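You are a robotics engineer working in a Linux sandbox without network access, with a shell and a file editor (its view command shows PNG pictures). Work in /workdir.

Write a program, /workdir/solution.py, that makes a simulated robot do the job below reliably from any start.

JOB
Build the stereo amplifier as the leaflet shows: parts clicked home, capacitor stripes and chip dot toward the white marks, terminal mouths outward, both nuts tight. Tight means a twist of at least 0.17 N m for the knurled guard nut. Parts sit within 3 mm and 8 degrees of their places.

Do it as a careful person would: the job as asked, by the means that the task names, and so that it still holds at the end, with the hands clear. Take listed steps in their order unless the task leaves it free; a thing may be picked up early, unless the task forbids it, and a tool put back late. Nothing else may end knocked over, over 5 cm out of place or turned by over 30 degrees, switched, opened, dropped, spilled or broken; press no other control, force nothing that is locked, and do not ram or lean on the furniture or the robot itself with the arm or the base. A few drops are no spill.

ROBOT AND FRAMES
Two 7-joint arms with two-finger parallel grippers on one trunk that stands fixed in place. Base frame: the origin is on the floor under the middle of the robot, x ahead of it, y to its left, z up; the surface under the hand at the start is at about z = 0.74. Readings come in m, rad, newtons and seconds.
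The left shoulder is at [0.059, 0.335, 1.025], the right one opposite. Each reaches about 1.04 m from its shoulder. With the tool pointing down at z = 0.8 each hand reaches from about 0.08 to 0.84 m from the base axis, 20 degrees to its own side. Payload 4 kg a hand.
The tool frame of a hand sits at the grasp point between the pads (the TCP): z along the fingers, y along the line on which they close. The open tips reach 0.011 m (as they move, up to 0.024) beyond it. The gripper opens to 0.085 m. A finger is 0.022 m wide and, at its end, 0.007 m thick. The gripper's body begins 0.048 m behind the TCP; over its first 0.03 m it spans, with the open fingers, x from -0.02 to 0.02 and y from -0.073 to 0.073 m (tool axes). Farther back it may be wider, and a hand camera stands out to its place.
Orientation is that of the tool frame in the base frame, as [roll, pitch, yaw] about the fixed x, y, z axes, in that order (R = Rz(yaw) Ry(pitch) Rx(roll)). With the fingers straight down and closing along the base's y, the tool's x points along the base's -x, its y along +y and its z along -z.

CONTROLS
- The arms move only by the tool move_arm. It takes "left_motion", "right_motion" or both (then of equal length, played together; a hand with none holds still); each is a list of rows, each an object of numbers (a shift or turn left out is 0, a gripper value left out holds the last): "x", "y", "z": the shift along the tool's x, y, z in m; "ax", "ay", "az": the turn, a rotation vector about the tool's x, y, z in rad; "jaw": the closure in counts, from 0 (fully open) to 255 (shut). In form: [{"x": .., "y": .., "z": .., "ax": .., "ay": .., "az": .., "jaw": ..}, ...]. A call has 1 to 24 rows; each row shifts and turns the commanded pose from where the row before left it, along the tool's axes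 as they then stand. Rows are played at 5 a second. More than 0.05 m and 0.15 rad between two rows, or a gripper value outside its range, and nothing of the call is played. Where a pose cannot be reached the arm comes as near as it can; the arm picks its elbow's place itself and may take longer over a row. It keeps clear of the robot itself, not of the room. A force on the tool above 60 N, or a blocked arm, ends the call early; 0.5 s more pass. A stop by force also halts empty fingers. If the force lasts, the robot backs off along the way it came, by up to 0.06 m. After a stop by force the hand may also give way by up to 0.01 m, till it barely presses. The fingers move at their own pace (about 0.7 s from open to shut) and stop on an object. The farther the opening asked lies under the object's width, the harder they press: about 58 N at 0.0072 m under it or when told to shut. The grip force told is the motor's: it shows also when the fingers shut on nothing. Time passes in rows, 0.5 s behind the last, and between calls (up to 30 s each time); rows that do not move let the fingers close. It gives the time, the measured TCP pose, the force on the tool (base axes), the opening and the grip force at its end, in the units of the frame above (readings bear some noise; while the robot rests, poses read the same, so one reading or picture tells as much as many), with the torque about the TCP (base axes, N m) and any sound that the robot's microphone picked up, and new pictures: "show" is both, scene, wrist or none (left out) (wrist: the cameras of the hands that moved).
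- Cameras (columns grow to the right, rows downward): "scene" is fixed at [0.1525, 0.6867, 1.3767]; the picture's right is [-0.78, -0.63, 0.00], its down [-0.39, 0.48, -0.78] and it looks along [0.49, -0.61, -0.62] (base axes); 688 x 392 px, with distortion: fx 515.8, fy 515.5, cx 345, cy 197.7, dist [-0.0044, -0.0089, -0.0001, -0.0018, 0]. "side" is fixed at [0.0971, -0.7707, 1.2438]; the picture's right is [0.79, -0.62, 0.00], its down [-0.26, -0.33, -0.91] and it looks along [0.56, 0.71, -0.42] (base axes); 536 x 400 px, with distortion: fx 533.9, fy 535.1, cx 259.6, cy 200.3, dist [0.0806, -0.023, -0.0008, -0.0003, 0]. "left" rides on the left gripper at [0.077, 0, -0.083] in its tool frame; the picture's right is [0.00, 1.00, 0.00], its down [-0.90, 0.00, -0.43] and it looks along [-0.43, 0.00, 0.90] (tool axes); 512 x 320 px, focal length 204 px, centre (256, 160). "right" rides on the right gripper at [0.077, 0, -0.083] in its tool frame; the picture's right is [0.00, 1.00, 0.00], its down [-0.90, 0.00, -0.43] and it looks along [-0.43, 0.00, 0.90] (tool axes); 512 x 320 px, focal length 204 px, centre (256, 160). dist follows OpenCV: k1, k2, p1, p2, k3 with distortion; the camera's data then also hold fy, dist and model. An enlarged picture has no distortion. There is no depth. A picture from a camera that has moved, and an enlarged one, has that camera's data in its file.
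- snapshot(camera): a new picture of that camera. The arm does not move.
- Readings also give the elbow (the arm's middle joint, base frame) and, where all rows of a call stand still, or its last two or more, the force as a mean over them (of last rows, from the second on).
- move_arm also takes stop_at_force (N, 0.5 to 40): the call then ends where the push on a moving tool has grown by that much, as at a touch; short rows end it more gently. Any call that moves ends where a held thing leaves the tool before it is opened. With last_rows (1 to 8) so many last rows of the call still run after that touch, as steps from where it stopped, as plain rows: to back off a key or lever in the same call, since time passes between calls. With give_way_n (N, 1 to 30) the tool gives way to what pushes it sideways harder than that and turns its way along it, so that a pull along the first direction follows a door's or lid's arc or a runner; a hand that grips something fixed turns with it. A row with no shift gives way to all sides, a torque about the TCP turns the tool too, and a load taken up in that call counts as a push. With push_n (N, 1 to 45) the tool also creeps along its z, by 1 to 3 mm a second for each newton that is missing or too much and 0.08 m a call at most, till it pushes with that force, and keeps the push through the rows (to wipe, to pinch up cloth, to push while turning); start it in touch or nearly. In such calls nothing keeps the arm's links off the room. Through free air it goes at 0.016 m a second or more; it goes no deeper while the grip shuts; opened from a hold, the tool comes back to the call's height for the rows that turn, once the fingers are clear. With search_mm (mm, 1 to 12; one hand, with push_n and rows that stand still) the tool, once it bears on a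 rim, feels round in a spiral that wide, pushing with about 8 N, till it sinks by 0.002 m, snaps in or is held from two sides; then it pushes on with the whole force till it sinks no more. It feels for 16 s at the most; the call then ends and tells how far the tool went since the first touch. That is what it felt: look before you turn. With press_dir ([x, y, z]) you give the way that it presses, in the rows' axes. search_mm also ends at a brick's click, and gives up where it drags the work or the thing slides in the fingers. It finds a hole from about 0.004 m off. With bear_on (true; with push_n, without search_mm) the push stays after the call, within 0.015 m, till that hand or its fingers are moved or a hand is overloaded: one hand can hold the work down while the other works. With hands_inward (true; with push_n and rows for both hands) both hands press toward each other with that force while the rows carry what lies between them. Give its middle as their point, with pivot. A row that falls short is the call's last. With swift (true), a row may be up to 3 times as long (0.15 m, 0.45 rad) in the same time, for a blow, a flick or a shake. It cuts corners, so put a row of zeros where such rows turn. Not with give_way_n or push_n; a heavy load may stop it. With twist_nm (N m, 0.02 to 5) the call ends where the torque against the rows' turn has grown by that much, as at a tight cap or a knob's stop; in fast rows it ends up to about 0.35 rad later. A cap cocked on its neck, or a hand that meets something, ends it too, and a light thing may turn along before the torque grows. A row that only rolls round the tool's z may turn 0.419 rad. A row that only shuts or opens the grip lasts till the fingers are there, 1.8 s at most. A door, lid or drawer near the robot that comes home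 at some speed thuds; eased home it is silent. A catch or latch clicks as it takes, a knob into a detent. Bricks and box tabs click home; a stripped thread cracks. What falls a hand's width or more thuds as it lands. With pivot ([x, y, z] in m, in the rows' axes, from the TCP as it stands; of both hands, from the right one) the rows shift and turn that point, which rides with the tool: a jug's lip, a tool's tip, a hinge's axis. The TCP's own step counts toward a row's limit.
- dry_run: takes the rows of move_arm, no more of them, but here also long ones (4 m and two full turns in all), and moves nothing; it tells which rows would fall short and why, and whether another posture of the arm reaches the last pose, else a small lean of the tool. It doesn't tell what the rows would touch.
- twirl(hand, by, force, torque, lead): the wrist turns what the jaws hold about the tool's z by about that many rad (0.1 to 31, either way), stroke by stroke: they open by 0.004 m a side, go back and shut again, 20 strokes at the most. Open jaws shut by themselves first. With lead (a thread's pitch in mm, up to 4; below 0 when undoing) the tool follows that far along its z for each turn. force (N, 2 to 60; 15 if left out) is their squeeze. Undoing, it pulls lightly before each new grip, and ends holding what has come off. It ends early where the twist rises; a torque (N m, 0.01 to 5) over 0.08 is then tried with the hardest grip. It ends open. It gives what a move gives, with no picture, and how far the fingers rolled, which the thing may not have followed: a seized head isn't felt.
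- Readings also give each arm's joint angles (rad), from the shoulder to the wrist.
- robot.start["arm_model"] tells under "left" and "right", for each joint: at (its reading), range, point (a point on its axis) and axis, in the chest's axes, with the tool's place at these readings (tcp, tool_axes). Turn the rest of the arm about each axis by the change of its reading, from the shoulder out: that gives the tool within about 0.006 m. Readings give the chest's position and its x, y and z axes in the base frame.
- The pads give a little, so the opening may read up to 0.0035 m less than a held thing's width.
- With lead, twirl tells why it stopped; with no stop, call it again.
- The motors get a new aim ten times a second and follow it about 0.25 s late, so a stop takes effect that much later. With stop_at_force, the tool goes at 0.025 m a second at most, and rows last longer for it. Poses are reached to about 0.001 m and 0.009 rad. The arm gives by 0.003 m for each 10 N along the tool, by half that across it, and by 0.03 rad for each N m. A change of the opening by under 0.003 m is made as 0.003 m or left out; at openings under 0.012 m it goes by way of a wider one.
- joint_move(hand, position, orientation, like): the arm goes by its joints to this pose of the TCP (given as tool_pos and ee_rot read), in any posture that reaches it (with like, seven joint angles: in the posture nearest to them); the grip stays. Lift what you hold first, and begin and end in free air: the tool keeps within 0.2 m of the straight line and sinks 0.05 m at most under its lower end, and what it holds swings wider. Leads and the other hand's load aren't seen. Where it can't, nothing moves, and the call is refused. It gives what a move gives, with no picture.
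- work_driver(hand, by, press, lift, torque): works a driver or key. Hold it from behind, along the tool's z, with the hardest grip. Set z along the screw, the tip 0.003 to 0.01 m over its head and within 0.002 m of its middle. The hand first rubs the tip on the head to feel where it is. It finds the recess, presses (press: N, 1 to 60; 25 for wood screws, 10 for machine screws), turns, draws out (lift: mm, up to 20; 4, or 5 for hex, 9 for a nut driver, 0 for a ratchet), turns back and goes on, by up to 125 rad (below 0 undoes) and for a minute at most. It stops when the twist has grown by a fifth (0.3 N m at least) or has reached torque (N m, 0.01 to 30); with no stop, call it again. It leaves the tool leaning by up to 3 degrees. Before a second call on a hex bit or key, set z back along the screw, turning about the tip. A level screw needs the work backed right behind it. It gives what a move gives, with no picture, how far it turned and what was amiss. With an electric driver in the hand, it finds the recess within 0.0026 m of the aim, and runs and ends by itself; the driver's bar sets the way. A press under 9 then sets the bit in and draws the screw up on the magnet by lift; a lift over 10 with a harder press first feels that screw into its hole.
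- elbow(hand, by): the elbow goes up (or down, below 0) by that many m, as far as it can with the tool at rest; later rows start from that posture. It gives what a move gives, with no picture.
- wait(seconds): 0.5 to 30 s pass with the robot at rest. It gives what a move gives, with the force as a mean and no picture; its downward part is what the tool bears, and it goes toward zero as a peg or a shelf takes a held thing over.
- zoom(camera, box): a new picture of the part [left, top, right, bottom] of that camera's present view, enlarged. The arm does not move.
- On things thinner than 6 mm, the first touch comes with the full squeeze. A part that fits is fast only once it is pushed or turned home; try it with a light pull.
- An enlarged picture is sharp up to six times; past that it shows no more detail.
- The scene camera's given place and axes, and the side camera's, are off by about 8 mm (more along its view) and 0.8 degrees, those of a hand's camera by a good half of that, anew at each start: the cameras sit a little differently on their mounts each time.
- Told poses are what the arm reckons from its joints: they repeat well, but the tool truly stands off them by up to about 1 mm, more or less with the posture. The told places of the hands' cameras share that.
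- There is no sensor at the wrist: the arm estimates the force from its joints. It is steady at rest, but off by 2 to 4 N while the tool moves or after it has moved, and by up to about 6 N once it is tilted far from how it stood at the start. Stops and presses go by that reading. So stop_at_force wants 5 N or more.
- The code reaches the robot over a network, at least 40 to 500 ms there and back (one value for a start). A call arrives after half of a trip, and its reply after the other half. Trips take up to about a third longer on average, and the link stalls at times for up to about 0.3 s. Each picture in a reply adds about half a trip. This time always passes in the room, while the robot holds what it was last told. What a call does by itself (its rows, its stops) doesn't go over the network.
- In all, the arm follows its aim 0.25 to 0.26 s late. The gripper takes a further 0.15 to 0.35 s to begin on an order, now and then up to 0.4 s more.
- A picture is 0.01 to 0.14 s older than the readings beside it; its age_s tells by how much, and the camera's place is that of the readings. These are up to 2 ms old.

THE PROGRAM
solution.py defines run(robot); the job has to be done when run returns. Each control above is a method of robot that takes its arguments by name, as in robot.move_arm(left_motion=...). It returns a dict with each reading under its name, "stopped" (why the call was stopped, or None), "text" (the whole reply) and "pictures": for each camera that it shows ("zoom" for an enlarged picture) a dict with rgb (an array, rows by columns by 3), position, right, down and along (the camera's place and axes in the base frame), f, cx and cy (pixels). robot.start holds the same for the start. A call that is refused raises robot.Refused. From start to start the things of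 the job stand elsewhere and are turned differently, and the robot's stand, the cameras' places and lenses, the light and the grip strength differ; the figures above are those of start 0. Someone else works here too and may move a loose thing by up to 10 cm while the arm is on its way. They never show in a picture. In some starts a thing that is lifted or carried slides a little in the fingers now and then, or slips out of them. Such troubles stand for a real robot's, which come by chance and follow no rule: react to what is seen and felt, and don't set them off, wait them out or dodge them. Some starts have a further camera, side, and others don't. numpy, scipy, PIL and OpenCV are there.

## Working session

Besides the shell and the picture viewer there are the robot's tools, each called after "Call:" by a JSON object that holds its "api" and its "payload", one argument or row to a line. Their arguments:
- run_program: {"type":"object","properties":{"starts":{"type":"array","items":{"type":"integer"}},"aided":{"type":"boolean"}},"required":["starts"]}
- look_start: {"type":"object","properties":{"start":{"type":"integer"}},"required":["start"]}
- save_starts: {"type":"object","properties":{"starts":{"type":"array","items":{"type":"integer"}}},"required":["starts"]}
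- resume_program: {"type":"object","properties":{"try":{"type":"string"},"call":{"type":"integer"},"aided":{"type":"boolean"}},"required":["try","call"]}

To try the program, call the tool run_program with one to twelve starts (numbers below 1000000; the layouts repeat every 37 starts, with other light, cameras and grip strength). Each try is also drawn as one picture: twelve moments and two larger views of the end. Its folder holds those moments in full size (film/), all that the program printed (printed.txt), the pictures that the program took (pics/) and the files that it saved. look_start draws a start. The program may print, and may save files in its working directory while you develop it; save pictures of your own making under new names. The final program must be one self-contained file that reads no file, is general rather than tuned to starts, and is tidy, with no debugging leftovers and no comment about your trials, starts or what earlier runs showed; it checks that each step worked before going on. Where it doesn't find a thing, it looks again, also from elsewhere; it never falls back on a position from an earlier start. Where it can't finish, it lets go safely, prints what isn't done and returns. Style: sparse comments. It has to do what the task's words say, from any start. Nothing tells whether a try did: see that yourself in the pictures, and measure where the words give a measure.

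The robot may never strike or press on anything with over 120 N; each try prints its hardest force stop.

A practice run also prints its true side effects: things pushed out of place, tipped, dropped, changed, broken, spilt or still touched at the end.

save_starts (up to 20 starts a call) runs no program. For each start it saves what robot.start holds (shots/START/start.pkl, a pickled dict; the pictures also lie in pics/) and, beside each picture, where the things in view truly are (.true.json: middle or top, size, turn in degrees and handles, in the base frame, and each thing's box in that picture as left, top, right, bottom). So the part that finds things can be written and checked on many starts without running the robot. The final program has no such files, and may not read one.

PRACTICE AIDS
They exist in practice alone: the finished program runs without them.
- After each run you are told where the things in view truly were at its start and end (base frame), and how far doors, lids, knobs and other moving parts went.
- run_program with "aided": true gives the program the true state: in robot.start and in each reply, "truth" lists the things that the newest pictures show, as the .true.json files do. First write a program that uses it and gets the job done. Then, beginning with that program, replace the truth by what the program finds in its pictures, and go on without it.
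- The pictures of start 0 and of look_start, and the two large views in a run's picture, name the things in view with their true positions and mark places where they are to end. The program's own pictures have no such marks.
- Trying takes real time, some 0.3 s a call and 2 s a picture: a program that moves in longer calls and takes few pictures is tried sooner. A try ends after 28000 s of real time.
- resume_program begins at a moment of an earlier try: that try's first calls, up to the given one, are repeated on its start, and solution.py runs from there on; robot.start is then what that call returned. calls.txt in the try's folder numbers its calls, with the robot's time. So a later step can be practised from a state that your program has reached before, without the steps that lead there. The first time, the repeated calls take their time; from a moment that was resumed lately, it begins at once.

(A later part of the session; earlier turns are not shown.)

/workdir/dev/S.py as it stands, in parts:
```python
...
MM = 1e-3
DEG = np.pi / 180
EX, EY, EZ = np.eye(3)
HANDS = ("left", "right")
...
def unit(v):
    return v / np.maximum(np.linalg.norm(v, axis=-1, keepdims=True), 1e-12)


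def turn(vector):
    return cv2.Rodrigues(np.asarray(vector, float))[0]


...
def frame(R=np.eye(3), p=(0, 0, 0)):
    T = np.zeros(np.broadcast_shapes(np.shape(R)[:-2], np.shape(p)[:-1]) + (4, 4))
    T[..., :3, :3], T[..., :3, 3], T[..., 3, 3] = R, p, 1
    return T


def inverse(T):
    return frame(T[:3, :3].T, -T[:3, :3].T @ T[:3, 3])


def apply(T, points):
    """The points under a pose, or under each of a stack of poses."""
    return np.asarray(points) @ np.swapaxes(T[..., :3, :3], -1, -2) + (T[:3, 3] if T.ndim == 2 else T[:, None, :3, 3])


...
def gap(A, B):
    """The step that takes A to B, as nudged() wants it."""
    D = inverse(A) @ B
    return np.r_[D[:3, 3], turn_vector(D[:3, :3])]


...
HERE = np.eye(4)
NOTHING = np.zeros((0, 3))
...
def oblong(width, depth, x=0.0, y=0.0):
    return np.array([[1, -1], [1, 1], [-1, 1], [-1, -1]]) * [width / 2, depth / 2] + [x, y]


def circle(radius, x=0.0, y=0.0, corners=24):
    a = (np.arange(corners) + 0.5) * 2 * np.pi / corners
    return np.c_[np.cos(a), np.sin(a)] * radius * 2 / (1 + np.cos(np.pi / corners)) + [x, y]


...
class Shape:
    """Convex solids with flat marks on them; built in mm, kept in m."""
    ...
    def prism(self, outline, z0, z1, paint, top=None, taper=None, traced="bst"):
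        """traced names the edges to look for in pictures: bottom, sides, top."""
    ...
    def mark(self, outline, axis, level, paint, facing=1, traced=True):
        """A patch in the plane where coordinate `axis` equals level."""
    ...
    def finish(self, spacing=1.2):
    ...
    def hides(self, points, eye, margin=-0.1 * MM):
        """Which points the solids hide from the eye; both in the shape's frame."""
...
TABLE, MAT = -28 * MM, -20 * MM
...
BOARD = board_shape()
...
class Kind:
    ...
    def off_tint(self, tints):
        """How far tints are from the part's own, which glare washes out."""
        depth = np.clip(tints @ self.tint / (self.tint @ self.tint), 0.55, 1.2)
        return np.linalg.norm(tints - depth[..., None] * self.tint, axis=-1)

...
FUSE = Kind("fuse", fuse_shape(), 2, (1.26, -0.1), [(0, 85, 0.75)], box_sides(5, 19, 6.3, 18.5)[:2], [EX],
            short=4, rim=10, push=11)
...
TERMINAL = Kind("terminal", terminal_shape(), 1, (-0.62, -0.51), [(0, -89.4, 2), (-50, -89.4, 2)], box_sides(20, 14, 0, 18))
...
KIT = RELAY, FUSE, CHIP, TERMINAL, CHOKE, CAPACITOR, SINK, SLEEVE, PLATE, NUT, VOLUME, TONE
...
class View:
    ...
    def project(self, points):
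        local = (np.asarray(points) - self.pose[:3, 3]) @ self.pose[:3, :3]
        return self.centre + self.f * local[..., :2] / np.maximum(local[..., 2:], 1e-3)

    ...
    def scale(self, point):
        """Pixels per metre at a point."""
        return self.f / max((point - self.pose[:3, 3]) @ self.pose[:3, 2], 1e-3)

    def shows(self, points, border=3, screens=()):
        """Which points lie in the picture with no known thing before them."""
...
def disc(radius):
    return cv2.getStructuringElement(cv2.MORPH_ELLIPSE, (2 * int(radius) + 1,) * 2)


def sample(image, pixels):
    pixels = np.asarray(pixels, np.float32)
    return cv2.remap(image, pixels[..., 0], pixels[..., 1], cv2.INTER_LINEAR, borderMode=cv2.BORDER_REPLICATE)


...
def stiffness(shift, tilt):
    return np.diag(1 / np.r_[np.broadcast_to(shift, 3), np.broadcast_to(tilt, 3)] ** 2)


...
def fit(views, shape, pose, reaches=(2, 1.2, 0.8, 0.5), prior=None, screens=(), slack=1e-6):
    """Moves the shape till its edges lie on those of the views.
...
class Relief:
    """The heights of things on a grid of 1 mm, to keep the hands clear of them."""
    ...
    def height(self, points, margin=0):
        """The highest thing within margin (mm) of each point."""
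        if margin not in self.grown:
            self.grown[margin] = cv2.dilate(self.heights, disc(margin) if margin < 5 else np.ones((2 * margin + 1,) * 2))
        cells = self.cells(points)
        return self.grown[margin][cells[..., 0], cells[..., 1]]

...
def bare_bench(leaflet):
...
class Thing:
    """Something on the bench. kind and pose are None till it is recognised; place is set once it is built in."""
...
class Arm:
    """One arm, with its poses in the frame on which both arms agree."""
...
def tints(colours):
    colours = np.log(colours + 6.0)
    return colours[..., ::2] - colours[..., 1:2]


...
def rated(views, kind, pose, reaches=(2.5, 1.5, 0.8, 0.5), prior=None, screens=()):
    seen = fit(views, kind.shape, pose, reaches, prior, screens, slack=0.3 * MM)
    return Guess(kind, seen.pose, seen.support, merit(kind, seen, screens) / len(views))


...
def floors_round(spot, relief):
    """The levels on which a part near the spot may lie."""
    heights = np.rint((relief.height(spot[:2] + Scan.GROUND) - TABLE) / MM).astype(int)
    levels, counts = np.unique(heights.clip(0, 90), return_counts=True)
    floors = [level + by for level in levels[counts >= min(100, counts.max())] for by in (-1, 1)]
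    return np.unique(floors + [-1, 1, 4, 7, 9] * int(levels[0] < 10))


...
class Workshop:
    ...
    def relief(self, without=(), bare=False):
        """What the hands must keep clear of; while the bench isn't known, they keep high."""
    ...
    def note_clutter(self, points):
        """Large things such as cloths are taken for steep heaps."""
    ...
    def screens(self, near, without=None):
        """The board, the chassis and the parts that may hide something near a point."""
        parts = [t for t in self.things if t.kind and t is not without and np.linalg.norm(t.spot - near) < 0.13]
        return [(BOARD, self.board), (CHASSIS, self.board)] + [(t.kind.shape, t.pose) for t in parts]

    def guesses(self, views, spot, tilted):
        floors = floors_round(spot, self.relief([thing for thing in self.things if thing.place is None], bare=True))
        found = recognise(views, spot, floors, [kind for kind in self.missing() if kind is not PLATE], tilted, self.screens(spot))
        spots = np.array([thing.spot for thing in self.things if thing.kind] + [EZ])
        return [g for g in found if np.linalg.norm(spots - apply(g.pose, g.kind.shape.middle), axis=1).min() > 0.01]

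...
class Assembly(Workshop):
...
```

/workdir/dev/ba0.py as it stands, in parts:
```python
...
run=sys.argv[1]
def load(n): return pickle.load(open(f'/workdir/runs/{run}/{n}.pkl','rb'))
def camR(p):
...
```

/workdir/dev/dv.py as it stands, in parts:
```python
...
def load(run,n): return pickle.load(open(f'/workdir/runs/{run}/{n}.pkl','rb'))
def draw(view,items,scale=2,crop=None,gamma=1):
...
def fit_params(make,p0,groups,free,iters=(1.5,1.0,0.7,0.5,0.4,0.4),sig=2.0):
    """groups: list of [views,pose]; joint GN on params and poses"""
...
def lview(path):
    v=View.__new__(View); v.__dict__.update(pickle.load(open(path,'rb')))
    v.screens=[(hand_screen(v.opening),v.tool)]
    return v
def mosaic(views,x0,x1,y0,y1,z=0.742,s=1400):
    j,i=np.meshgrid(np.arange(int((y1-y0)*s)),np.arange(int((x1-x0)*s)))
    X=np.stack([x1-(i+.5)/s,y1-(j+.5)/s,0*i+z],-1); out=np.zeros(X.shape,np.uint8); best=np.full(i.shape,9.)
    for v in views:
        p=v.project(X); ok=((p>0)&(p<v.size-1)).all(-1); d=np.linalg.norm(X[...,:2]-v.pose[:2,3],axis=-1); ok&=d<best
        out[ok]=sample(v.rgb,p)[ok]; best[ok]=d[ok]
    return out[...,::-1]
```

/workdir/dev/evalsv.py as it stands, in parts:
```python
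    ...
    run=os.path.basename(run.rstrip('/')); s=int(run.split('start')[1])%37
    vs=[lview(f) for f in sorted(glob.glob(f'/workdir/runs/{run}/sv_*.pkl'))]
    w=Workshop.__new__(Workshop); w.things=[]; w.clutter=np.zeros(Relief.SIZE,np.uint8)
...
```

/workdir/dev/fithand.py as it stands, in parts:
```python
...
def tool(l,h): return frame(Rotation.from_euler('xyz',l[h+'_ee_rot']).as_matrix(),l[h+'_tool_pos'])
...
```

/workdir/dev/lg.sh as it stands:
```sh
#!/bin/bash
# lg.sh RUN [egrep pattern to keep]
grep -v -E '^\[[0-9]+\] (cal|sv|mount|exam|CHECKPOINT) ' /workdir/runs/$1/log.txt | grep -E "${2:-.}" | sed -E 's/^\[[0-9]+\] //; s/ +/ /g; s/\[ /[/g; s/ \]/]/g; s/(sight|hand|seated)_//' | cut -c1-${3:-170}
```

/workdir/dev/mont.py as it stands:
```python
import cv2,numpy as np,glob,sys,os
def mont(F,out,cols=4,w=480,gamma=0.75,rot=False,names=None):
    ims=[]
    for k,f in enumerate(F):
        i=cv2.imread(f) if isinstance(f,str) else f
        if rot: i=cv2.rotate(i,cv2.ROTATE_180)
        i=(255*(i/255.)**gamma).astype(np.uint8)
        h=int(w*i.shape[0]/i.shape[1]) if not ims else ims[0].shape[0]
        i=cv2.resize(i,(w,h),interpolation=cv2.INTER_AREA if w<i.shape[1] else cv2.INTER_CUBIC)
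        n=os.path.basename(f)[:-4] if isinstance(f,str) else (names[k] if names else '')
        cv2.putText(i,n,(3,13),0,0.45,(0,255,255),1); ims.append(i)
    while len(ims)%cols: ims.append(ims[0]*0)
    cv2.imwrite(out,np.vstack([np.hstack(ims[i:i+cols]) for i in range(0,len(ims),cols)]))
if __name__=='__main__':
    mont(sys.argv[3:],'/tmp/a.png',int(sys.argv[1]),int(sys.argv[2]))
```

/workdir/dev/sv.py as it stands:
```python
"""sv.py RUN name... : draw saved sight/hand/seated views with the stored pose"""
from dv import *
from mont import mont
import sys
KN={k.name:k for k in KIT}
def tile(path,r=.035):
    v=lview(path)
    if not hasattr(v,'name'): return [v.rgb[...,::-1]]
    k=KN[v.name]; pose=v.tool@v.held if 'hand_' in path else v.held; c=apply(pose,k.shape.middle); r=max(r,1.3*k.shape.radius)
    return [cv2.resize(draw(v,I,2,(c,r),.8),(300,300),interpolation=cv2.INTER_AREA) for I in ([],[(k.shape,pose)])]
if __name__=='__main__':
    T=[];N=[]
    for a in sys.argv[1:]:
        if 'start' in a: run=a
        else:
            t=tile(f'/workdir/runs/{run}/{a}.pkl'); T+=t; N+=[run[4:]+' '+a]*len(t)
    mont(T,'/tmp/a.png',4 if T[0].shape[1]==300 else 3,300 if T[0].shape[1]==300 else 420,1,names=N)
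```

View /tmp/a.png

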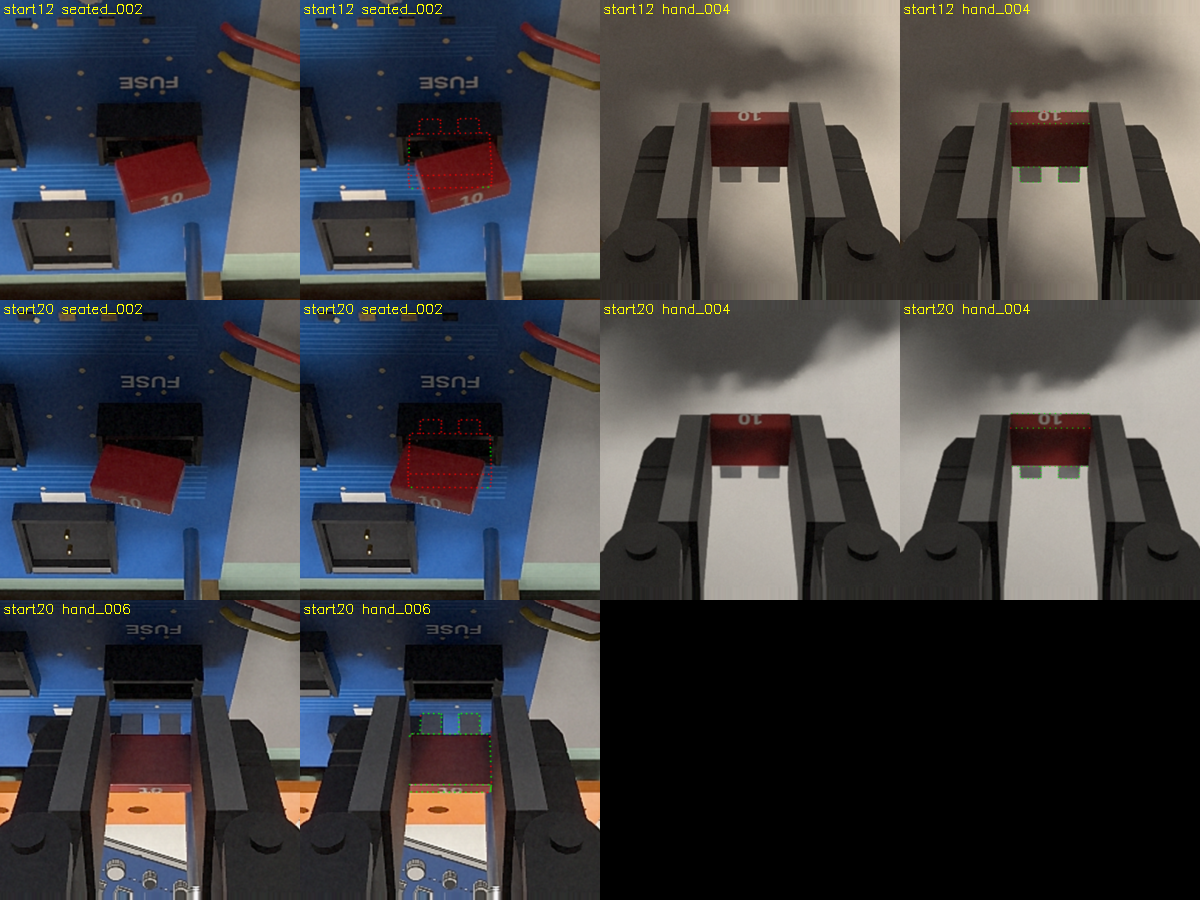

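```bash
cd /workdir; dev/lg.sh 015_start20 . 200 | sed -n '/PLAN term/,$p' | grep -v changed | cut -c1-190 | head -90; cd dev; cat > rl.py <<'E'
"""rl.py RUN CKPT x0 x1 y0 y1: mosaic and relief"""
from dv import *
from mont import mont
import sys
np.set_printoptions(precision=1,suppress=True,linewidth=200)
def world(run,ck):
    d=pickle.load(open(f'/workdir/runs/{run}/{ck}.ck','rb')); w=Assembly.__new__(Assembly); w.arms=[]
    for s in d['arms']:
        a=Arm.__new__(Arm); a.__dict__.update(s); w.arms.append(a)
    w.active=w.arms[HANDS.index(d['active'])]; w.leaflet=d['leaflet']; w.board=d['board']; w.bench=bare_bench(w.leaflet); w.wary=False
    w.clutter=np.unpackbits(d['clutter'])[:Relief.SIZE.prod()].reshape(Relief.SIZE); w.note_clutter(NOTHING); w.things=[]; w.shunned=[]
    for s in d['things']:
        t=Thing(None); t.__dict__.update(s); t.kind=[k for k in KIT if k.name==s['kind']][0]; w.things.append(t)
    return w
if __name__=='__main__':
    run,ck=sys.argv[1:3]; x0,x1,y0,y1=map(float,sys.argv[3:7]); w=world(run,ck); s=600/(y1-y0)
    vs=[lview(f) for f in sorted(glob.glob(f'/workdir/runs/{run}/sv_*.pkl'))][:int(sys.argv[7]) if len(sys.argv)>7 else 16]
    im=mosaic(vs,x0,x1,y0,y1,MAT,s).copy(); j,i=np.meshgrid(np.arange(im.shape[1]),np.arange(im.shape[0])); X=np.stack([x1-(i+.5)/s,y1-(j+.5)/s],-1)
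    mont([im,cv2.applyColorMap(np.clip((w.relief().height(X)-TABLE)*2000,0,255).astype(np.uint8),cv2.COLORMAP_JET)],'/tmp/a.png',2,600,.8)
E
python3 rl.py 015_start12 p6 -.2 .3 .25 .75
```

```text
== PLAN terminal right -30 60 7.43 True [-127.2 -26.5 -20.8] [0. -89.4 2.]
sight 005 0.79 68.15 [-2.1 -0.7 0.3] [-0. -0.1 0.1]
 feel 0.35 [-0.3 0.3 0.6] False
down 5.10 [0.5 0.3 0.3] [-0.3 0.3 0.6]
grip 20.10 20.00 [0.5 0.6 0.9] [0.4 0. 0.8] 31.90
hand 009 0.77 0.77 0 [0.2 -0.2 0.1] -0.41 20.10
hand 010 0.74 0.74 0 [-0. -0. -0.1] 0.07 20.10
board 0.40 550 [-0.9 0.1 1.6] [0. -0.1 0.5]
 feel 4.24 [2.4 -1. 4.6] True
 feel 4.24 [2.3 -1.2 3.7] True
touch [-0.4 0. 0.2] rim 3.80 [2.3 -1.2 3.7]
 push 14 {} [-0.8 -112.9 29.7] F [2. -2.4 12.6] 
 push 25 {} [-0.9 -113.2 29.4] F [2.9 -1.9 23.1] 
 push 2 {} [-0.8 -112.8 29.8] F [1.9 -0.8 5.7] 
pushed False [-0.4 0. 0.2]
board 0.49 249 [-1.9 0.5 0.1] [0. 0.1 0.]
seated 004 0.49 [-0.2 -0.7 -0.4] [1. -2.9 -0.4]
 feel 8.23 [0.1 0.8 1.4] True
 feel 8.13 [0.6 0.1 1.6] True
press right [0.2 0.6 5.1]
 push 20 {} [-0.3 -88.8 48.5] F [-0.8 -0.9 16.6] 
 push 33 {} [-0.1 -88.8 48.4] F [-3.2 -1. 32.3] 
 push 45 {} [-0.5 -88.6 48.2] F [-4.1 -2. 45.1] 
 extra [-5.7 -3.7 53.7] 
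 push 2 {} [2.4 -88.3 48.8] F [-1.6 -0.9 18.6] 
pressed False [2.4 1.1 5.2]
== PLAN terminal left 0 0 1.62 True [0. -89.4 10.8] [0. -89.4 2.]
sight 006 0.52 -8.48 [0.1 0.4 0.] [0. 0. 0.7]
TROUBLE Gone the terminal isn't where it was [1.8 -87. 78.9]
search ['terminal'] [0. -0.1 0.]
search ['terminal'] [0. -0.1 0.]
== PLAN terminal right 50 -40 4.67 True [242.9 -334.1 -22.] [0. -89.4 2.]
sight 007 0.83 92.52 [-0.3 0.3 -0.2] [0.1 -0.1 0.]
 feel 2.79 [-2.1 1.3 5.3] False
down 1.46 [-0.5 0.4 -1.2] [-2.1 1.3 5.3]
ground 0.29 [-2.2 1.2 5.4]
grip 20.10 20.00 [0.1 0.2 0.8] [0.6 -0.1 -0.] 32.10
hand 011 0.81 0.81 0 [0.7 -0.2 0.4] -0.04 20.10
HEARD right heard: snap
hand 012 0.70 0.70 0 [-0.5 0.3 -0.5] 0.04 20.10
board 0.28 894 [-0.3 1.3 -0.8] [-0.4 0.4 0.8]
TROUBLE Shifted the board isn't where it was [0.8 -107.4 48.7]
hand 013 0.83 0.83 0 [-0.1 -0.2 -0.1] -0.33 20.10
 feel 3.54 [-0.2 2.1 1.8] True
 feel 3.54 [-2.2 1.8 6.4] False
put [-0.8 -0.8 -0.5] [-2.2 1.8 6.4]
UNWIND right [0.8 1.2 0.9 1.3 -0.1 0.4 -1.1] -0.81
unwound [-0.6 0.2 -0.8 1.7 0.1 1.3 1.4] 0.19 0.35
REFIND refind_001 [150.2 220.9] 0.79 [1.5 -0.8 0. 0. 0. 0.1] [0. 0.1 0.1 -0. -0.4 0.1]
== PLAN terminal right -40 50 5.66 True [242.2 -334.8 -21.4] [0. -89.4 2.]
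sight 008 0.83 74.18 [1.3 -1.1 0.3] [0.1 -0.8 0.1]
 feel 2.79 [0.1 0.8 4.7] False
down 1.42 [0.1 0.8 -1.1] [0.1 0.8 4.7]
ground 0.29 [0.1 0.8 4.7]
grip 20.10 20.00 [-0.2 1.1 0.5] [-0.3 0.1 -0.1] 34.20
hand 014 0.71 0.71 0 [0.1 0.1 0.2] 0.02 20.10
hand 015 0.71 0.71 0 [0. -0.3 0.1] -0.31 20.10
board 0.81 533 [-1.7 1. -0.9] [0.2 -0.2 0.1]
FOLLOW [8.7 1.6 -8.1 -3. 14.7 -4.1] [0. -4.9 23.] [-0.5 1.3 -1.1 1.6 0.3 0.6 1.4] 
TROUBLE Blocked the right hand didn't get where it should [0.1 -109.2 48.6]
FOLLOW [-9. -2.4 7.6 5.9 -16. 2.3] [1.6 -1.1 0.4] [-0.5 1.3 -1.1 1.6 0.2 0.6 1.4] 
TROUBLE Blocked the right hand didn't get where it should [-2.1 -108.7 66.8]
hand 016 0.73 0.73 0 [-0. 0.2 -0.] 0.01 20.10
 feel 3.46 [-0.7 1.3 5.4] False
put [0.3 0.8 -0.5] [-0.7 1.3 5.4]
REFIND refind_002 [149.8 217.5] 0.81 [-0.8 -0.5 0. 0. 0. 0.1] [-1.4 -0.5 -1. 0.2 0.2 0.1]
search ['terminal', 'sleeve'] [-0. -0.1 0.1]
== PLAN terminal right 50 -40 7.33 True [242.6 -334.1 -21.5] [-1.2 -89.9 2.]
sight 009 0.82 87.75 [-3.1 -0.5 -0.2] [0. 0.2 0.]
 feel 2.51 [-1.1 1.4 6.6] False
down 2.11 [0.6 -0.4 -2.1] [-1.1 1.4 6.6]
ground 0.01 [-1. 1.4 6.8]
grip 20.10 20.00 [0.5 1.1 0.4] [0.3 0.5 -0.7] 34.40
hand 017 0.83 0.83 0 [0.8 -0.3 0.3] -0.36 20.10
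hand 018 0.75 0.75 0 [-0.3 0.2 -0.3] -0.15 20.10
board 0.34 896 [-0.4 0.2 0.2] [-0.4 0.8 1.1]
TROUBLE Shifted the board isn't where it was [-1.5 -109. 50.5]
hand 019 0.79 0.79 0 [-0. -0.2 0.] 0.07 20.10
 feel 3.20 [1. 2.7 3.9] False
put [0.9 -0.6 -0.8] [1. 2.7 3.9]
UNWIND right [0.8 1.3 1.1 1.3 -0.6 0.4 -0.8] -1.03
unwound [-0.5 0.2 -0.8 1.7 0.1 1.3 1.4] 0.19 0.34
REFIND refind_003 [150.2 220.5] 0.81 [1.7 -0.2 0. 0. 0. 0.1] [-0.2 0. 0.3 0. -0.4 0.1]
== PLAN terminal right -40 50 3.58 False [243.5 -334.7 -21.7] [-200. 50. -28.]
sight 010 0.84 76.44 [1.8 -1.3 0.4] [0. -0.2 0.1]
 feel 2.84 [-1.5 1.4 4.2] False
down 1.82 [-0.3 -0.1 -1.5] [-1.5 1.4 4.2]
ground 0.34 [-1.5 1.3 4.6]
grip 20.10 20.00 [0.6 0.6 0.3] [-0.3 0.9 -0.7] 32.20
hand 020 0.72 0.72 0 [-0.2 0.1 -0.1] 0.20 20.10
```

View /tmp/a.png

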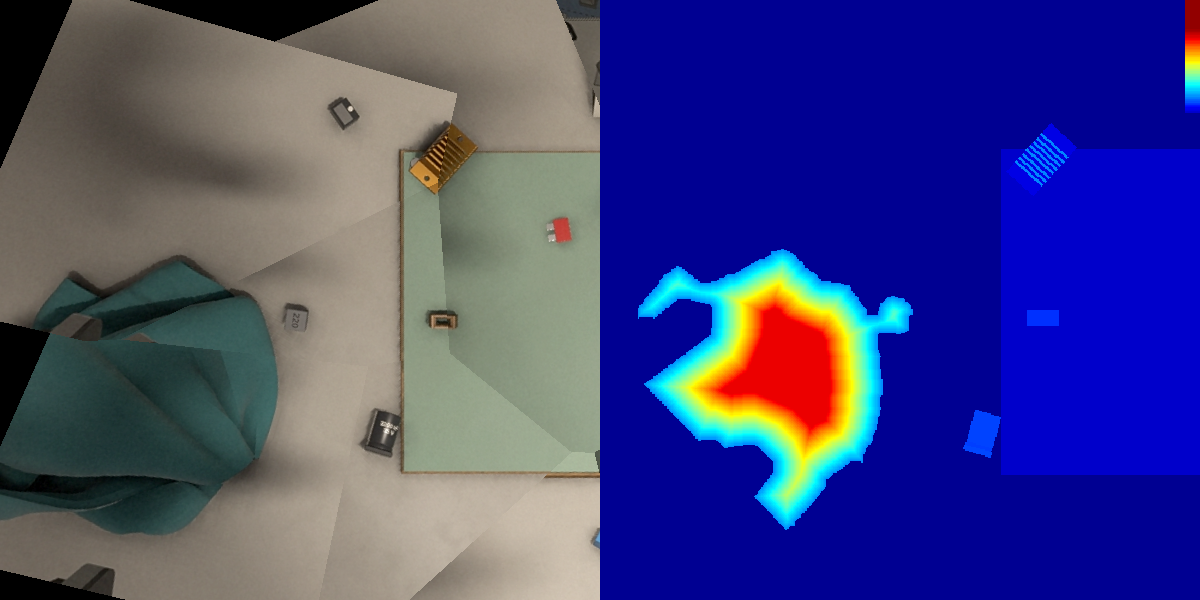

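```bash
cd /workdir/dev; python3 sv.py 015_start20 hand_009 hand_010 seated_004 sight_006 hand_012; cp /tmp/a.png /tmp/b.png; python3 - <<'E'
from dv import *
from mont import mont
T=[draw(lview('/workdir/runs/015_start20/%s.pkl'%n),[(BOARD,HERE)],2,None,.8) for n in('hand_010','seated_004')]
mont(T,'/tmp/a.png',2,800,1)
E
```

```text
(no output)
```

View /tmp/b.png

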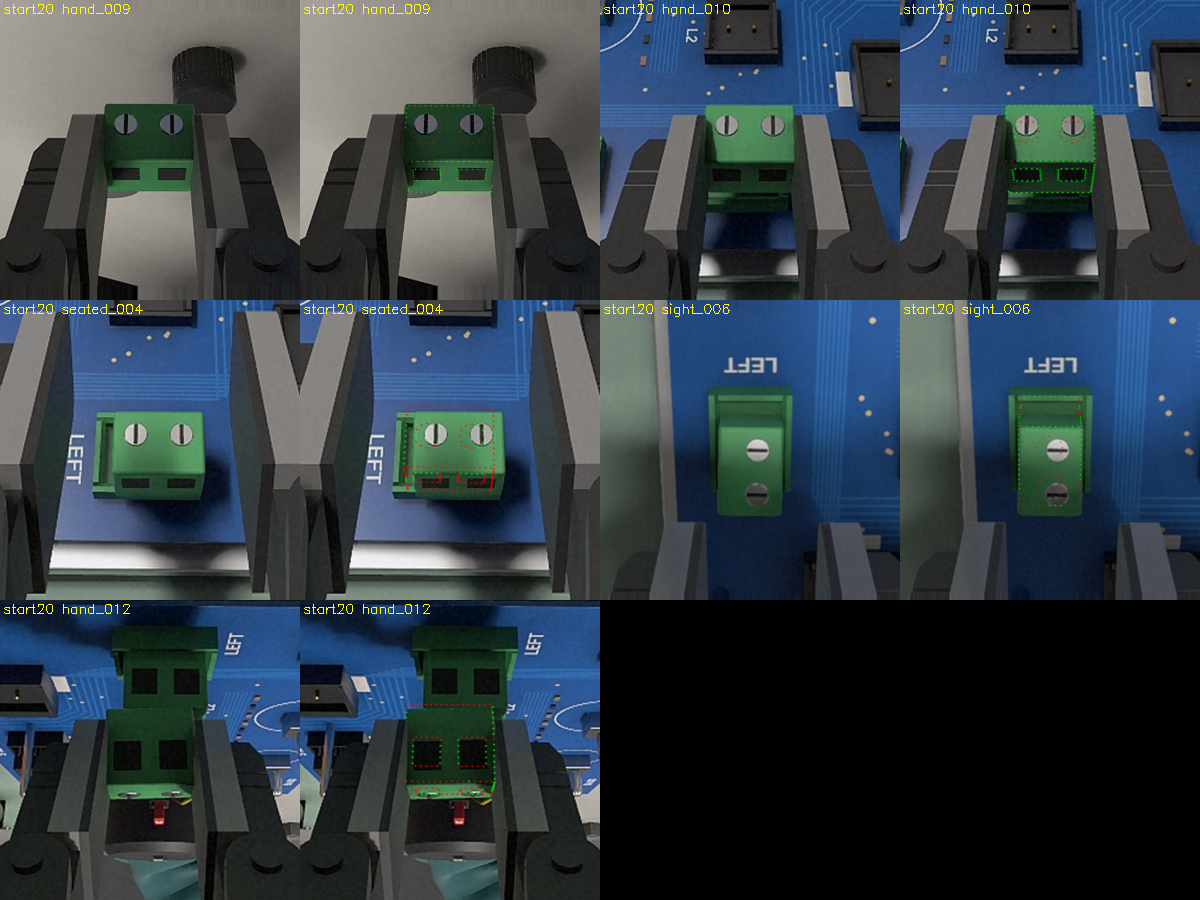

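View /tmp/a.png

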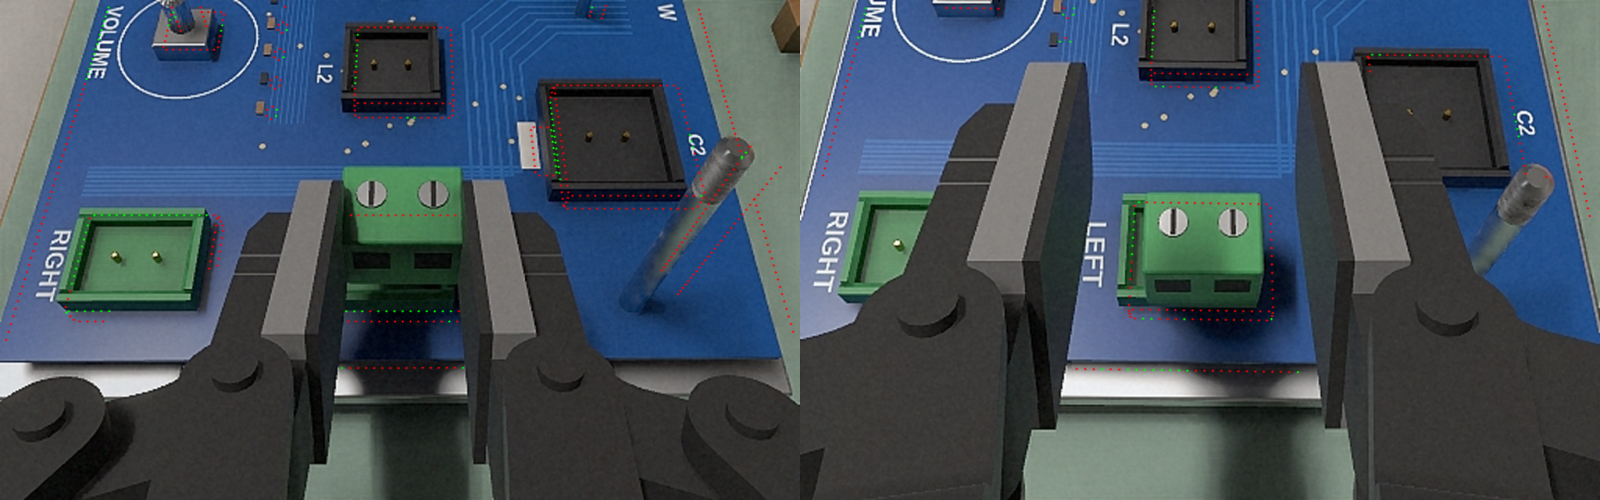

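```bash
cd /workdir; sed -n '/TROUBLE Gone the terminal/,/PLAN terminal right 50/p' runs/015_start20/log.txt | grep -E 'exam|changed|search' | sed -E 's/ +/ /g' | cut -c1-130 | head -40; echo; sed -n '/TROUBLE Gone the fuse/,$p' runs/015_start7/log.txt | grep -E 'exam' | sed -E 's/ +/ /g' | cut -c1-130 | head -14; for s in 7 12 18 20; do grep -c exam runs/015_start$s/log.txt; grep -E 'CKPT p0' runs/015_start$s/log.txt; tail -1 runs/015_start$s/log.txt; done; head -c 1500 runs/015_start7/calls.txt
```

```text
[915] search ['terminal'] [ 0. -0.1 0. ]
[929] exam [ -10.2 -172.4 -16. ] close_035 terminal 0.38 -3.35 -3.35
[939] exam [ -10.2 -172.4 -16. ] close_036 terminal 0.38 -52.86 -52.86
[951] changed [-51.5 -75.6 6. ] 16.31 24.21 0.09
[951] changed [-48.2 -39.9 6. ] 27.85 45.80 0.11
[951] changed [ 0.2 77.1 6. ] 10.69 13.06 0.45
[951] changed [33.1 44. 6. ] 11.82 12.50 0.12
[951] changed [ 30.4 -46.6 6. ] 90.65 134.70 0.14
[951] changed [ -0.6 -52. 6. ] 11.01 13.33 0.08
[951] changed [ 4.6 -85.3 6. ] 28.39 40.56 0.14
[951] changed [ 48.5 -58.4 6. ] 27.72 37.57 0.12
[951] changed [37.7 -5.8 6. ] 34.57 58.13 0.16
[954] changed [ 11.5 -90.8 6. ] 9.87 20.90 0.40
[954] changed [ 0.4 -29. 6. ] 9.69 20.79 0.04
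[954] changed [ 51.3 -98.6 6. ] 13.81 14.01 0.03
[954] changed [50. 92.9 6. ] 9.96 14.54 0.09
[954] changed [54.3 23.5 6. ] 66.88 132.15 0.13
[957] exam [ 11.5 -90.8 6. ] close_037 terminal 0.93 -21.23 -21.23
[962] exam [ 11.5 -90.8 6. ] close_038 terminal 0.77 -18.72 -18.72
[966] exam [ 48.5 -58.4 6. ] close_039 None 0 0 []
[972] exam [ 48.5 -58.4 6. ] close_040 None 0 0 []
[976] exam [ 48.5 -58.4 6. ] close_041 None 0 0 []
[980] exam [-48.2 -39.9 6. ] close_042 None 0 0 []
[984] exam [-48.2 -39.9 6. ] close_043 None 0 0 []
[991] exam [-48.2 -39.9 6. ] close_044 None 0 0 []
[994] exam [-51.5 -75.6 6. ] close_045 terminal 0.67 -17.78 -17.78
[1000] exam [-51.5 -75.6 6. ] close_046 terminal 0.46 -61.28 -61.28
[1004] exam [ 51.3 -98.6 6. ] close_047 terminal 0.40 -31.33 -31.33
[1011] exam [ 51.3 -98.6 6. ] close_048 terminal 0.64 -40.07 -40.07
[1015] exam [33.1 44. 6. ] close_049 None 0 0 []
[1020] exam [33.1 44. 6. ] close_050 None 0 0 []
[1024] exam [33.1 44. 6. ] close_051 None 0 0 []
[1027] exam [50. 92.9 6. ] close_052 None 0 0 []
[1032] exam [50. 92.9 6. ] close_053 None 0 0 []
[1042] exam [50. 92.9 6. ] close_054 None 0 0 []
[1047] exam [ -0.6 -52. 6. ] close_055 None 0 0 []
[1053] exam [ -0.6 -52. 6. ] close_056 None 0 0 []
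[1058] exam [ -0.6 -52. 6. ] close_057 None 0 0 []
[1061] exam [37.7 -5.8 6. ] close_058 None 0 0 []
[1067] exam [37.7 -5.8 6. ] close_059 None 0 0 []

[578] exam [ 2.9 89.2 6. ] close_035 fuse 0.80 38.60 26.00
[588] exam [-3. 87.4 18. ] close_036 fuse 0.81 18.66 14.93
[600] exam [-3. 87.4 18. ] close_037 fuse 0.45 -1.81 -1.81
[604] exam [46. 3.1 6. ] close_038 None 0 0 []
[618] exam [46. 3.1 6. ] close_039 None 0 0 []
[624] exam [46. 3.1 6. ] close_040 None 0 0 []
[628] exam [ 80.6 -88.6 6. ] close_041 None 0 0 []
[635] exam [ 80.6 -88.6 6. ] close_042 None 0 0 []
[640] exam [ 80.6 -88.6 6. ] close_043 None 0 0 []
[644] exam [ 3.7 26.9 6. ] close_044 None 0 0 []
[649] exam [ 3.7 26.9 6. ] close_045 None 0 0 []
[654] exam [ 3.7 26.9 6. ] close_046 None 0 0 []
[674] exam [ 2.7 89.2 6. ] close_047 fuse 0.79 37.35 22.65
[682] exam [-3.2 87.5 18.2] close_048 fuse 0.83 16.47 16.47
214
[351] CKPT p0 time 353.70 cpu 23.67 MB 196
[1841] END
74
[358] CKPT p0 time 361.50 cpu 29.86 MB 195
[1357] END
223
[327] CKPT p0 time 320.20 cpu 24.51 MB 194
[1732] END
151
[403] CKPT p0 time 415.60 cpu 25.41 MB 191
[2416] END
1 0.1 s snapshot
2 0.2 s snapshot
3 0.5 s dry_run
4 5.9 s move_arm
5 9.7 s move_arm
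6 11.1 s move_arm
7 12.2 s wait
8 12.3 s zoom
9 12.9 s dry_run
10 14.9 s move_arm
11 16.0 s wait
12 16.1 s zoom
13 16.3 s dry_run
14 17.3 s move_arm
15 18.4 s wait
16 18.5 s zoom
17 18.8 s dry_run
18 21.8 s move_arm
19 22.9 s wait
20 23.0 s zoom
21 23.2 s dry_run
22 26.3 s move_arm
23 27.4 s wait
24 27.5 s zoom
25 27.7 s dry_run
26 32.3 s move_arm
27 33.9 s move_arm
28 35.0 s wait
29 35.1 s zoom
30 35.7 s dry_run
31 41.9 s move_arm
32 43.8 s move_arm
33 44.9 s wait
34 45.0 s zoom
35 45.2 s dry_run
36 47.0 s move_arm
37 48.1 s wait
38 48.2 s zoom
39 48.4 s dry_run
40 51.0 s move_arm
41 52.1 s wait
42 52.2 s zoom
43 52.4 s dry_run
44 55.0 s move_arm
45 56.1 s wait
46 56.2 s zoom
47 56.6 s dry_run
48 57.6 s move_arm
49 58.7 s wait
50 58.8 s zoom
51 59.0 s dry_run
52 60.4 s move_arm
53 61.5 s wait
54 61.5 s zoom
55 61.7 s dry_run
56 63.3 s move_arm
57 64.4 s wait
58 64.5 s zoom
59 64.7 s dry_run
60 65.8 s move_arm
61 66.9 s wait
62 67.0 s zoom
63 67.2 s dry_run
64 70.5 s move_arm
65 71.6 s wait
66 71.7 s zoom
67 72.0 s dry_run
68 74.2 s move_arm
69 75.3 s wait
70 75.4 s zoom
71 75.6 s dry_run
72 77.6 s move_arm
73 78.7 s wait
74 78.8 s zoom
75 79.0 s dry_run
76 82.0 s move_arm
77 83.1 s wait
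78 83.2 s zoom
79 83.4 s dry_run
80 86.0 s move_arm
81 87.1 s wait
82 87.2 s zoom
83 87.5 s dry_run
84 89.3 s move_arm
85 90.4 s wait
86 90.5 s zoom
87 90.7 s dry_run
88 92.9 s move_arm
89 94.0 s wait
90 94.1 
```

```bash
cd /workdir/dev; cat > q.py <<'E'
from rl import *
T=[]
for run,ck,names,spot,kind in(('015_start20','p3',('close_037','close_038'),[11.5,-90.8,6],TERMINAL),('015_start7','p1',('close_035','close_036','close_037'),[2.9,89.2,6],FUSE)):
    w=world(run,ck); spot=np.array(spot)*MM; w.things=[t for t in w.things if t.kind is not kind]
    vs=[lview(f'/workdir/runs/{run}/{n}.pkl') for n in names]
    print(floors_round(spot,w.relief([t for t in w.things if t.place is None],bare=True)))
    for tilted in (False,True):
        G=w.guesses(vs,spot,tilted)
        for g in G[:2]: print(tilted,g.kind.name,round(g.support,2),round(g.merit),gap(HERE,g.pose)/np.repeat([MM,DEG],3))
    P=frame(p=[.003,-.0894,.0058]) if kind is TERMINAL else frame(turn(-EX*13*DEG),[0,.085,.0065])
    g=rated(vs,kind,P,screens=w.screens(spot)); print('true',round(g.support,2),round(g.merit),gap(HERE,g.pose)/np.repeat([MM,DEG],3),[(round(x.support,2),round(x.merit)) for v in vs for x in [rated([v],kind,g.pose,screens=w.screens(spot))]])
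    T+=[cv2.resize(draw(v,[(kind.shape,g.pose)],2,(spot,.03),.8),(300,300)) for v in vs]
mont(T,'/tmp/a.png',5,300,1)
E
python3 q.py
```

```text
[27 29 33 35]
False terminal 0.77 -20 [  2.2 -89.3   5.2  -0.2 -12.9  -0.6]
False terminal 0.4 -32 [ -3.5 -82.8   9.2  75.9  72.2 -74. ]
True terminal 0.77 -21 [  2.2 -89.3   5.2  -0.2 -13.   -0.6]
True terminal 0.89 -36 [ -1.8 -89.2  22.3   0.9 167.   -0.2]
true 0.31 -113 [  1.  -88.9   5.3  -0.2   2.3  -1.5] [(0.6, -46), (0.4, -70)]
[27 29 37 39]
False fuse 0.36 -39 [ 12.8  84.2  11.   -3.  -88.2   0.9]
False fuse 0.33 -45 [-12.6  85.9  10.3 118.8   2.5 124.7]
True fuse 0.47 -7 [  3.6  88.5  27.9 167.2  -8.4 -37.2]
True fuse 0.48 -8 [ -4.6  86.5  10.5  32.9  17.6 172.6]
true 0.73 -129 [ -0.3  84.    4.3 -11.7   2.3  -1.1] [(0.8, 38), (0.88, -159), (0.9, -167)]
```

View /tmp/a.png

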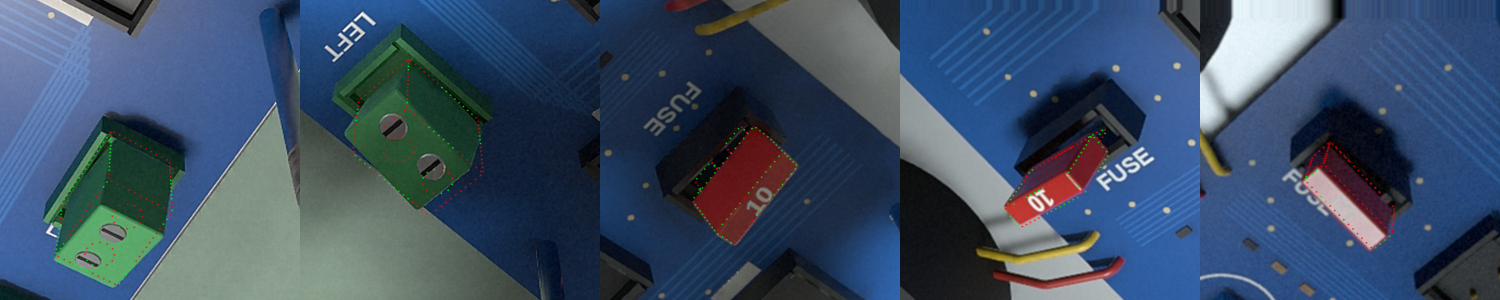

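```bash
cd /workdir/dev; cat > q.py <<'E'
from rl import *
np.set_printoptions(precision=2)
def parts(kind,seen,screens):
    shape=kind.shape; points,normals,paints=shape.skin
    for edges,pose in seen.matches:
        view=edges.view; eye,scale=apply(inverse(pose),view.pose[:3,3]),view.scale(pose[:3,3])*MM
        shown=(unit(eye-points)*normals).sum(1)>.2
        shown[shown]=~shape.hides(points[shown],eye)&view.shows(apply(pose,points[shown]),screens=screens)
        rims,pixels=view.project(apply(pose,edges.points)),view.project(apply(pose,points[shown]))
        support,printed=edges.support(pose),shape.printed[edges.index]; contrast=sample(cv2.dilate(view.bold,disc(.3*scale)),rims[None])[0]
        apart=np.linalg.norm(pixels[:,None]-rims,axis=2).min(1)>1.1*scale; near=sample(cv2.dilate(view.bold,disc(.4*scale)),pixels[None])[0]
        own=sample(view.rgb,pixels[None])[0]
        print('  n',len(rims),'edges',(support-.45)[~printed].sum().round(),'print',(2*(support*np.sqrt(contrast)-.45))[printed].sum().round(),'plain',(2*apart*(.08-near))[paints[shown]=='plain'].sum().round(),'tint',np.median(tints(own),0),np.percentile(kind.off_tint(tints(own)),[20,35,50]))
for run,ck,names,spot,kind in(('015_start20','p3',('close_037','close_038'),[11.5,-90.8,6],TERMINAL),('015_start7','p1',('close_035','close_036','close_037'),[2.9,89.2,6],FUSE)):
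    w=world(run,ck); spot=np.array(spot)*MM; w.things=[t for t in w.things if t.kind is not kind]
    vs=[lview(f'/workdir/runs/{run}/{n}.pkl') for n in names]
    P=frame(turn(-EY*13*DEG),[.0022,-.0894,.0052]) if kind is TERMINAL else frame(turn(-EX*12*DEG),[0,.084,.0045])
    for slack in (.3,1):
        seen=fit(vs,kind.shape,P,(2.5,1.5,.8,.5),None,w.screens(spot),slack*MM); print(slack,seen.support,[(p[:3,3]-seen.pose[:3,3])*1e3 for _,p in seen.matches]); parts(kind,seen,w.screens(spot))
E
python3 q.py
```

```text
0.3 0.7658859812158872 [array([-0.38, -0.42,  0.08]), array([ 0.38,  0.42, -0.08])]
  n 133 edges 52.0 print -12.0 plain 17.0 tint [-0.86 -0.3 ] [0.22 0.28 0.33]
  n 118 edges 38.0 print -17.0 plain 11.0 tint [-0.92 -0.35] [0.12 0.3  0.32]
1 0.7695851497912335 [array([-0.59, -0.5 , -0.16]), array([0.6 , 0.5 , 0.15])]
  n 131 edges 52.0 print -12.0 plain 16.0 tint [-0.86 -0.31] [0.21 0.27 0.32]
  n 118 edges 38.0 print -16.0 plain 11.0 tint [-0.91 -0.35] [0.12 0.29 0.32]
0.3 0.7330069569269453 [array([ 0.1 , -0.18,  0.22]), array([ 0.43, -0.23, -0.22]), array([-0.53,  0.41, -0.01])]
  n 63 edges 17.0 print 0.0 plain 10.0 tint [1.56 0.05] [0.13 0.16 0.18]
  n 77 edges 33.0 print 0.0 plain -1.0 tint [0.74 0.46] [0.47 0.51 0.53]
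  n 73 edges 10.0 print 0.0 plain 3.0 tint [0.84 0.48] [0.47 0.53 0.56]
1 0.7647807330970399 [array([-1.1 ,  0.68,  1.33]), array([ 1.18, -1.  , -0.4 ]), array([-0.04,  0.33, -0.92])]
  n 76 edges 28.0 print 0.0 plain 9.0 tint [1.56 0.05] [0.12 0.17 0.19]
  n 81 edges 34.0 print 0.0 plain -1.0 tint [0.71 0.46] [0.47 0.51 0.54]
  n 69 edges 9.0 print 0.0 plain 2.0 tint [0.84 0.48] [0.47 0.52 0.56]
```

```bash
cd /workdir/dev; cat > q.py <<'E'
from rl import *
KN={k.name:k for k in KIT}
def make(p):
    shape=Shape().prism(oblong(p['w'],p['d']),0,p['h'],"plain")
    for x in (-1,1):
        shape.mark(oblong(p['mw'],p['mh'],x*p['mx'],p['mz']),1,-p['my'],"glossy",-1).mark(circle(p['r'],x*p['sx'],p['sy'],12),2,p['sz'],None)
    return shape.finish()
p=dict(w=19.6,d=13.65,h=17.6,mw=6,mh=6.5,mx=5,mz=11.1,my=7.15,r=2.8,sx=5,sy=0,sz=18.1)
G=[]
for f in sorted(glob.glob('/workdir/runs/015*/[sh][ia]*_0*.pkl')):
    v=lview(f)
    if getattr(v,'name','')!='terminal': continue
    pose=v.tool@v.held if 'hand_' in f else v.held
    s=fit([v],TERMINAL.shape,pose,(2.5,1.5,.8,.5),(pose,stiffness(2*MM,.05)))
    if s.support>.6: G.append([[v],s.pose,(s.pose,stiffness(2*MM,.05))])
vs=[lview(f'/workdir/runs/015_start20/close_03{k}.pkl') for k in (7,8)]
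G+=[[[v],frame(turn(-EY*13*DEG),[.0022,-.0894,.0052])] for v in vs]
print(len(G)); 
for sy in (0,1,-1): q=fit_params(make,{**p,'sy':sy},G,[k for k in p if k not in 'wdh'])
E
python3 q.py
```

```text
52
mw=6.05 mh=6.59 mx=5.01 mz=11.19 my=7.19 r=2.54 sx=5.04 sy=1.34 sz=18.06
mw=6.05 mh=6.59 mx=5.01 mz=11.19 my=7.17 r=2.55 sx=5.04 sy=1.42 sz=18.07
mw=6.04 mh=6.59 mx=5.01 mz=11.16 my=7.13 r=2.82 sx=5.11 sy=0.07(±0.05) sz=18.22
```

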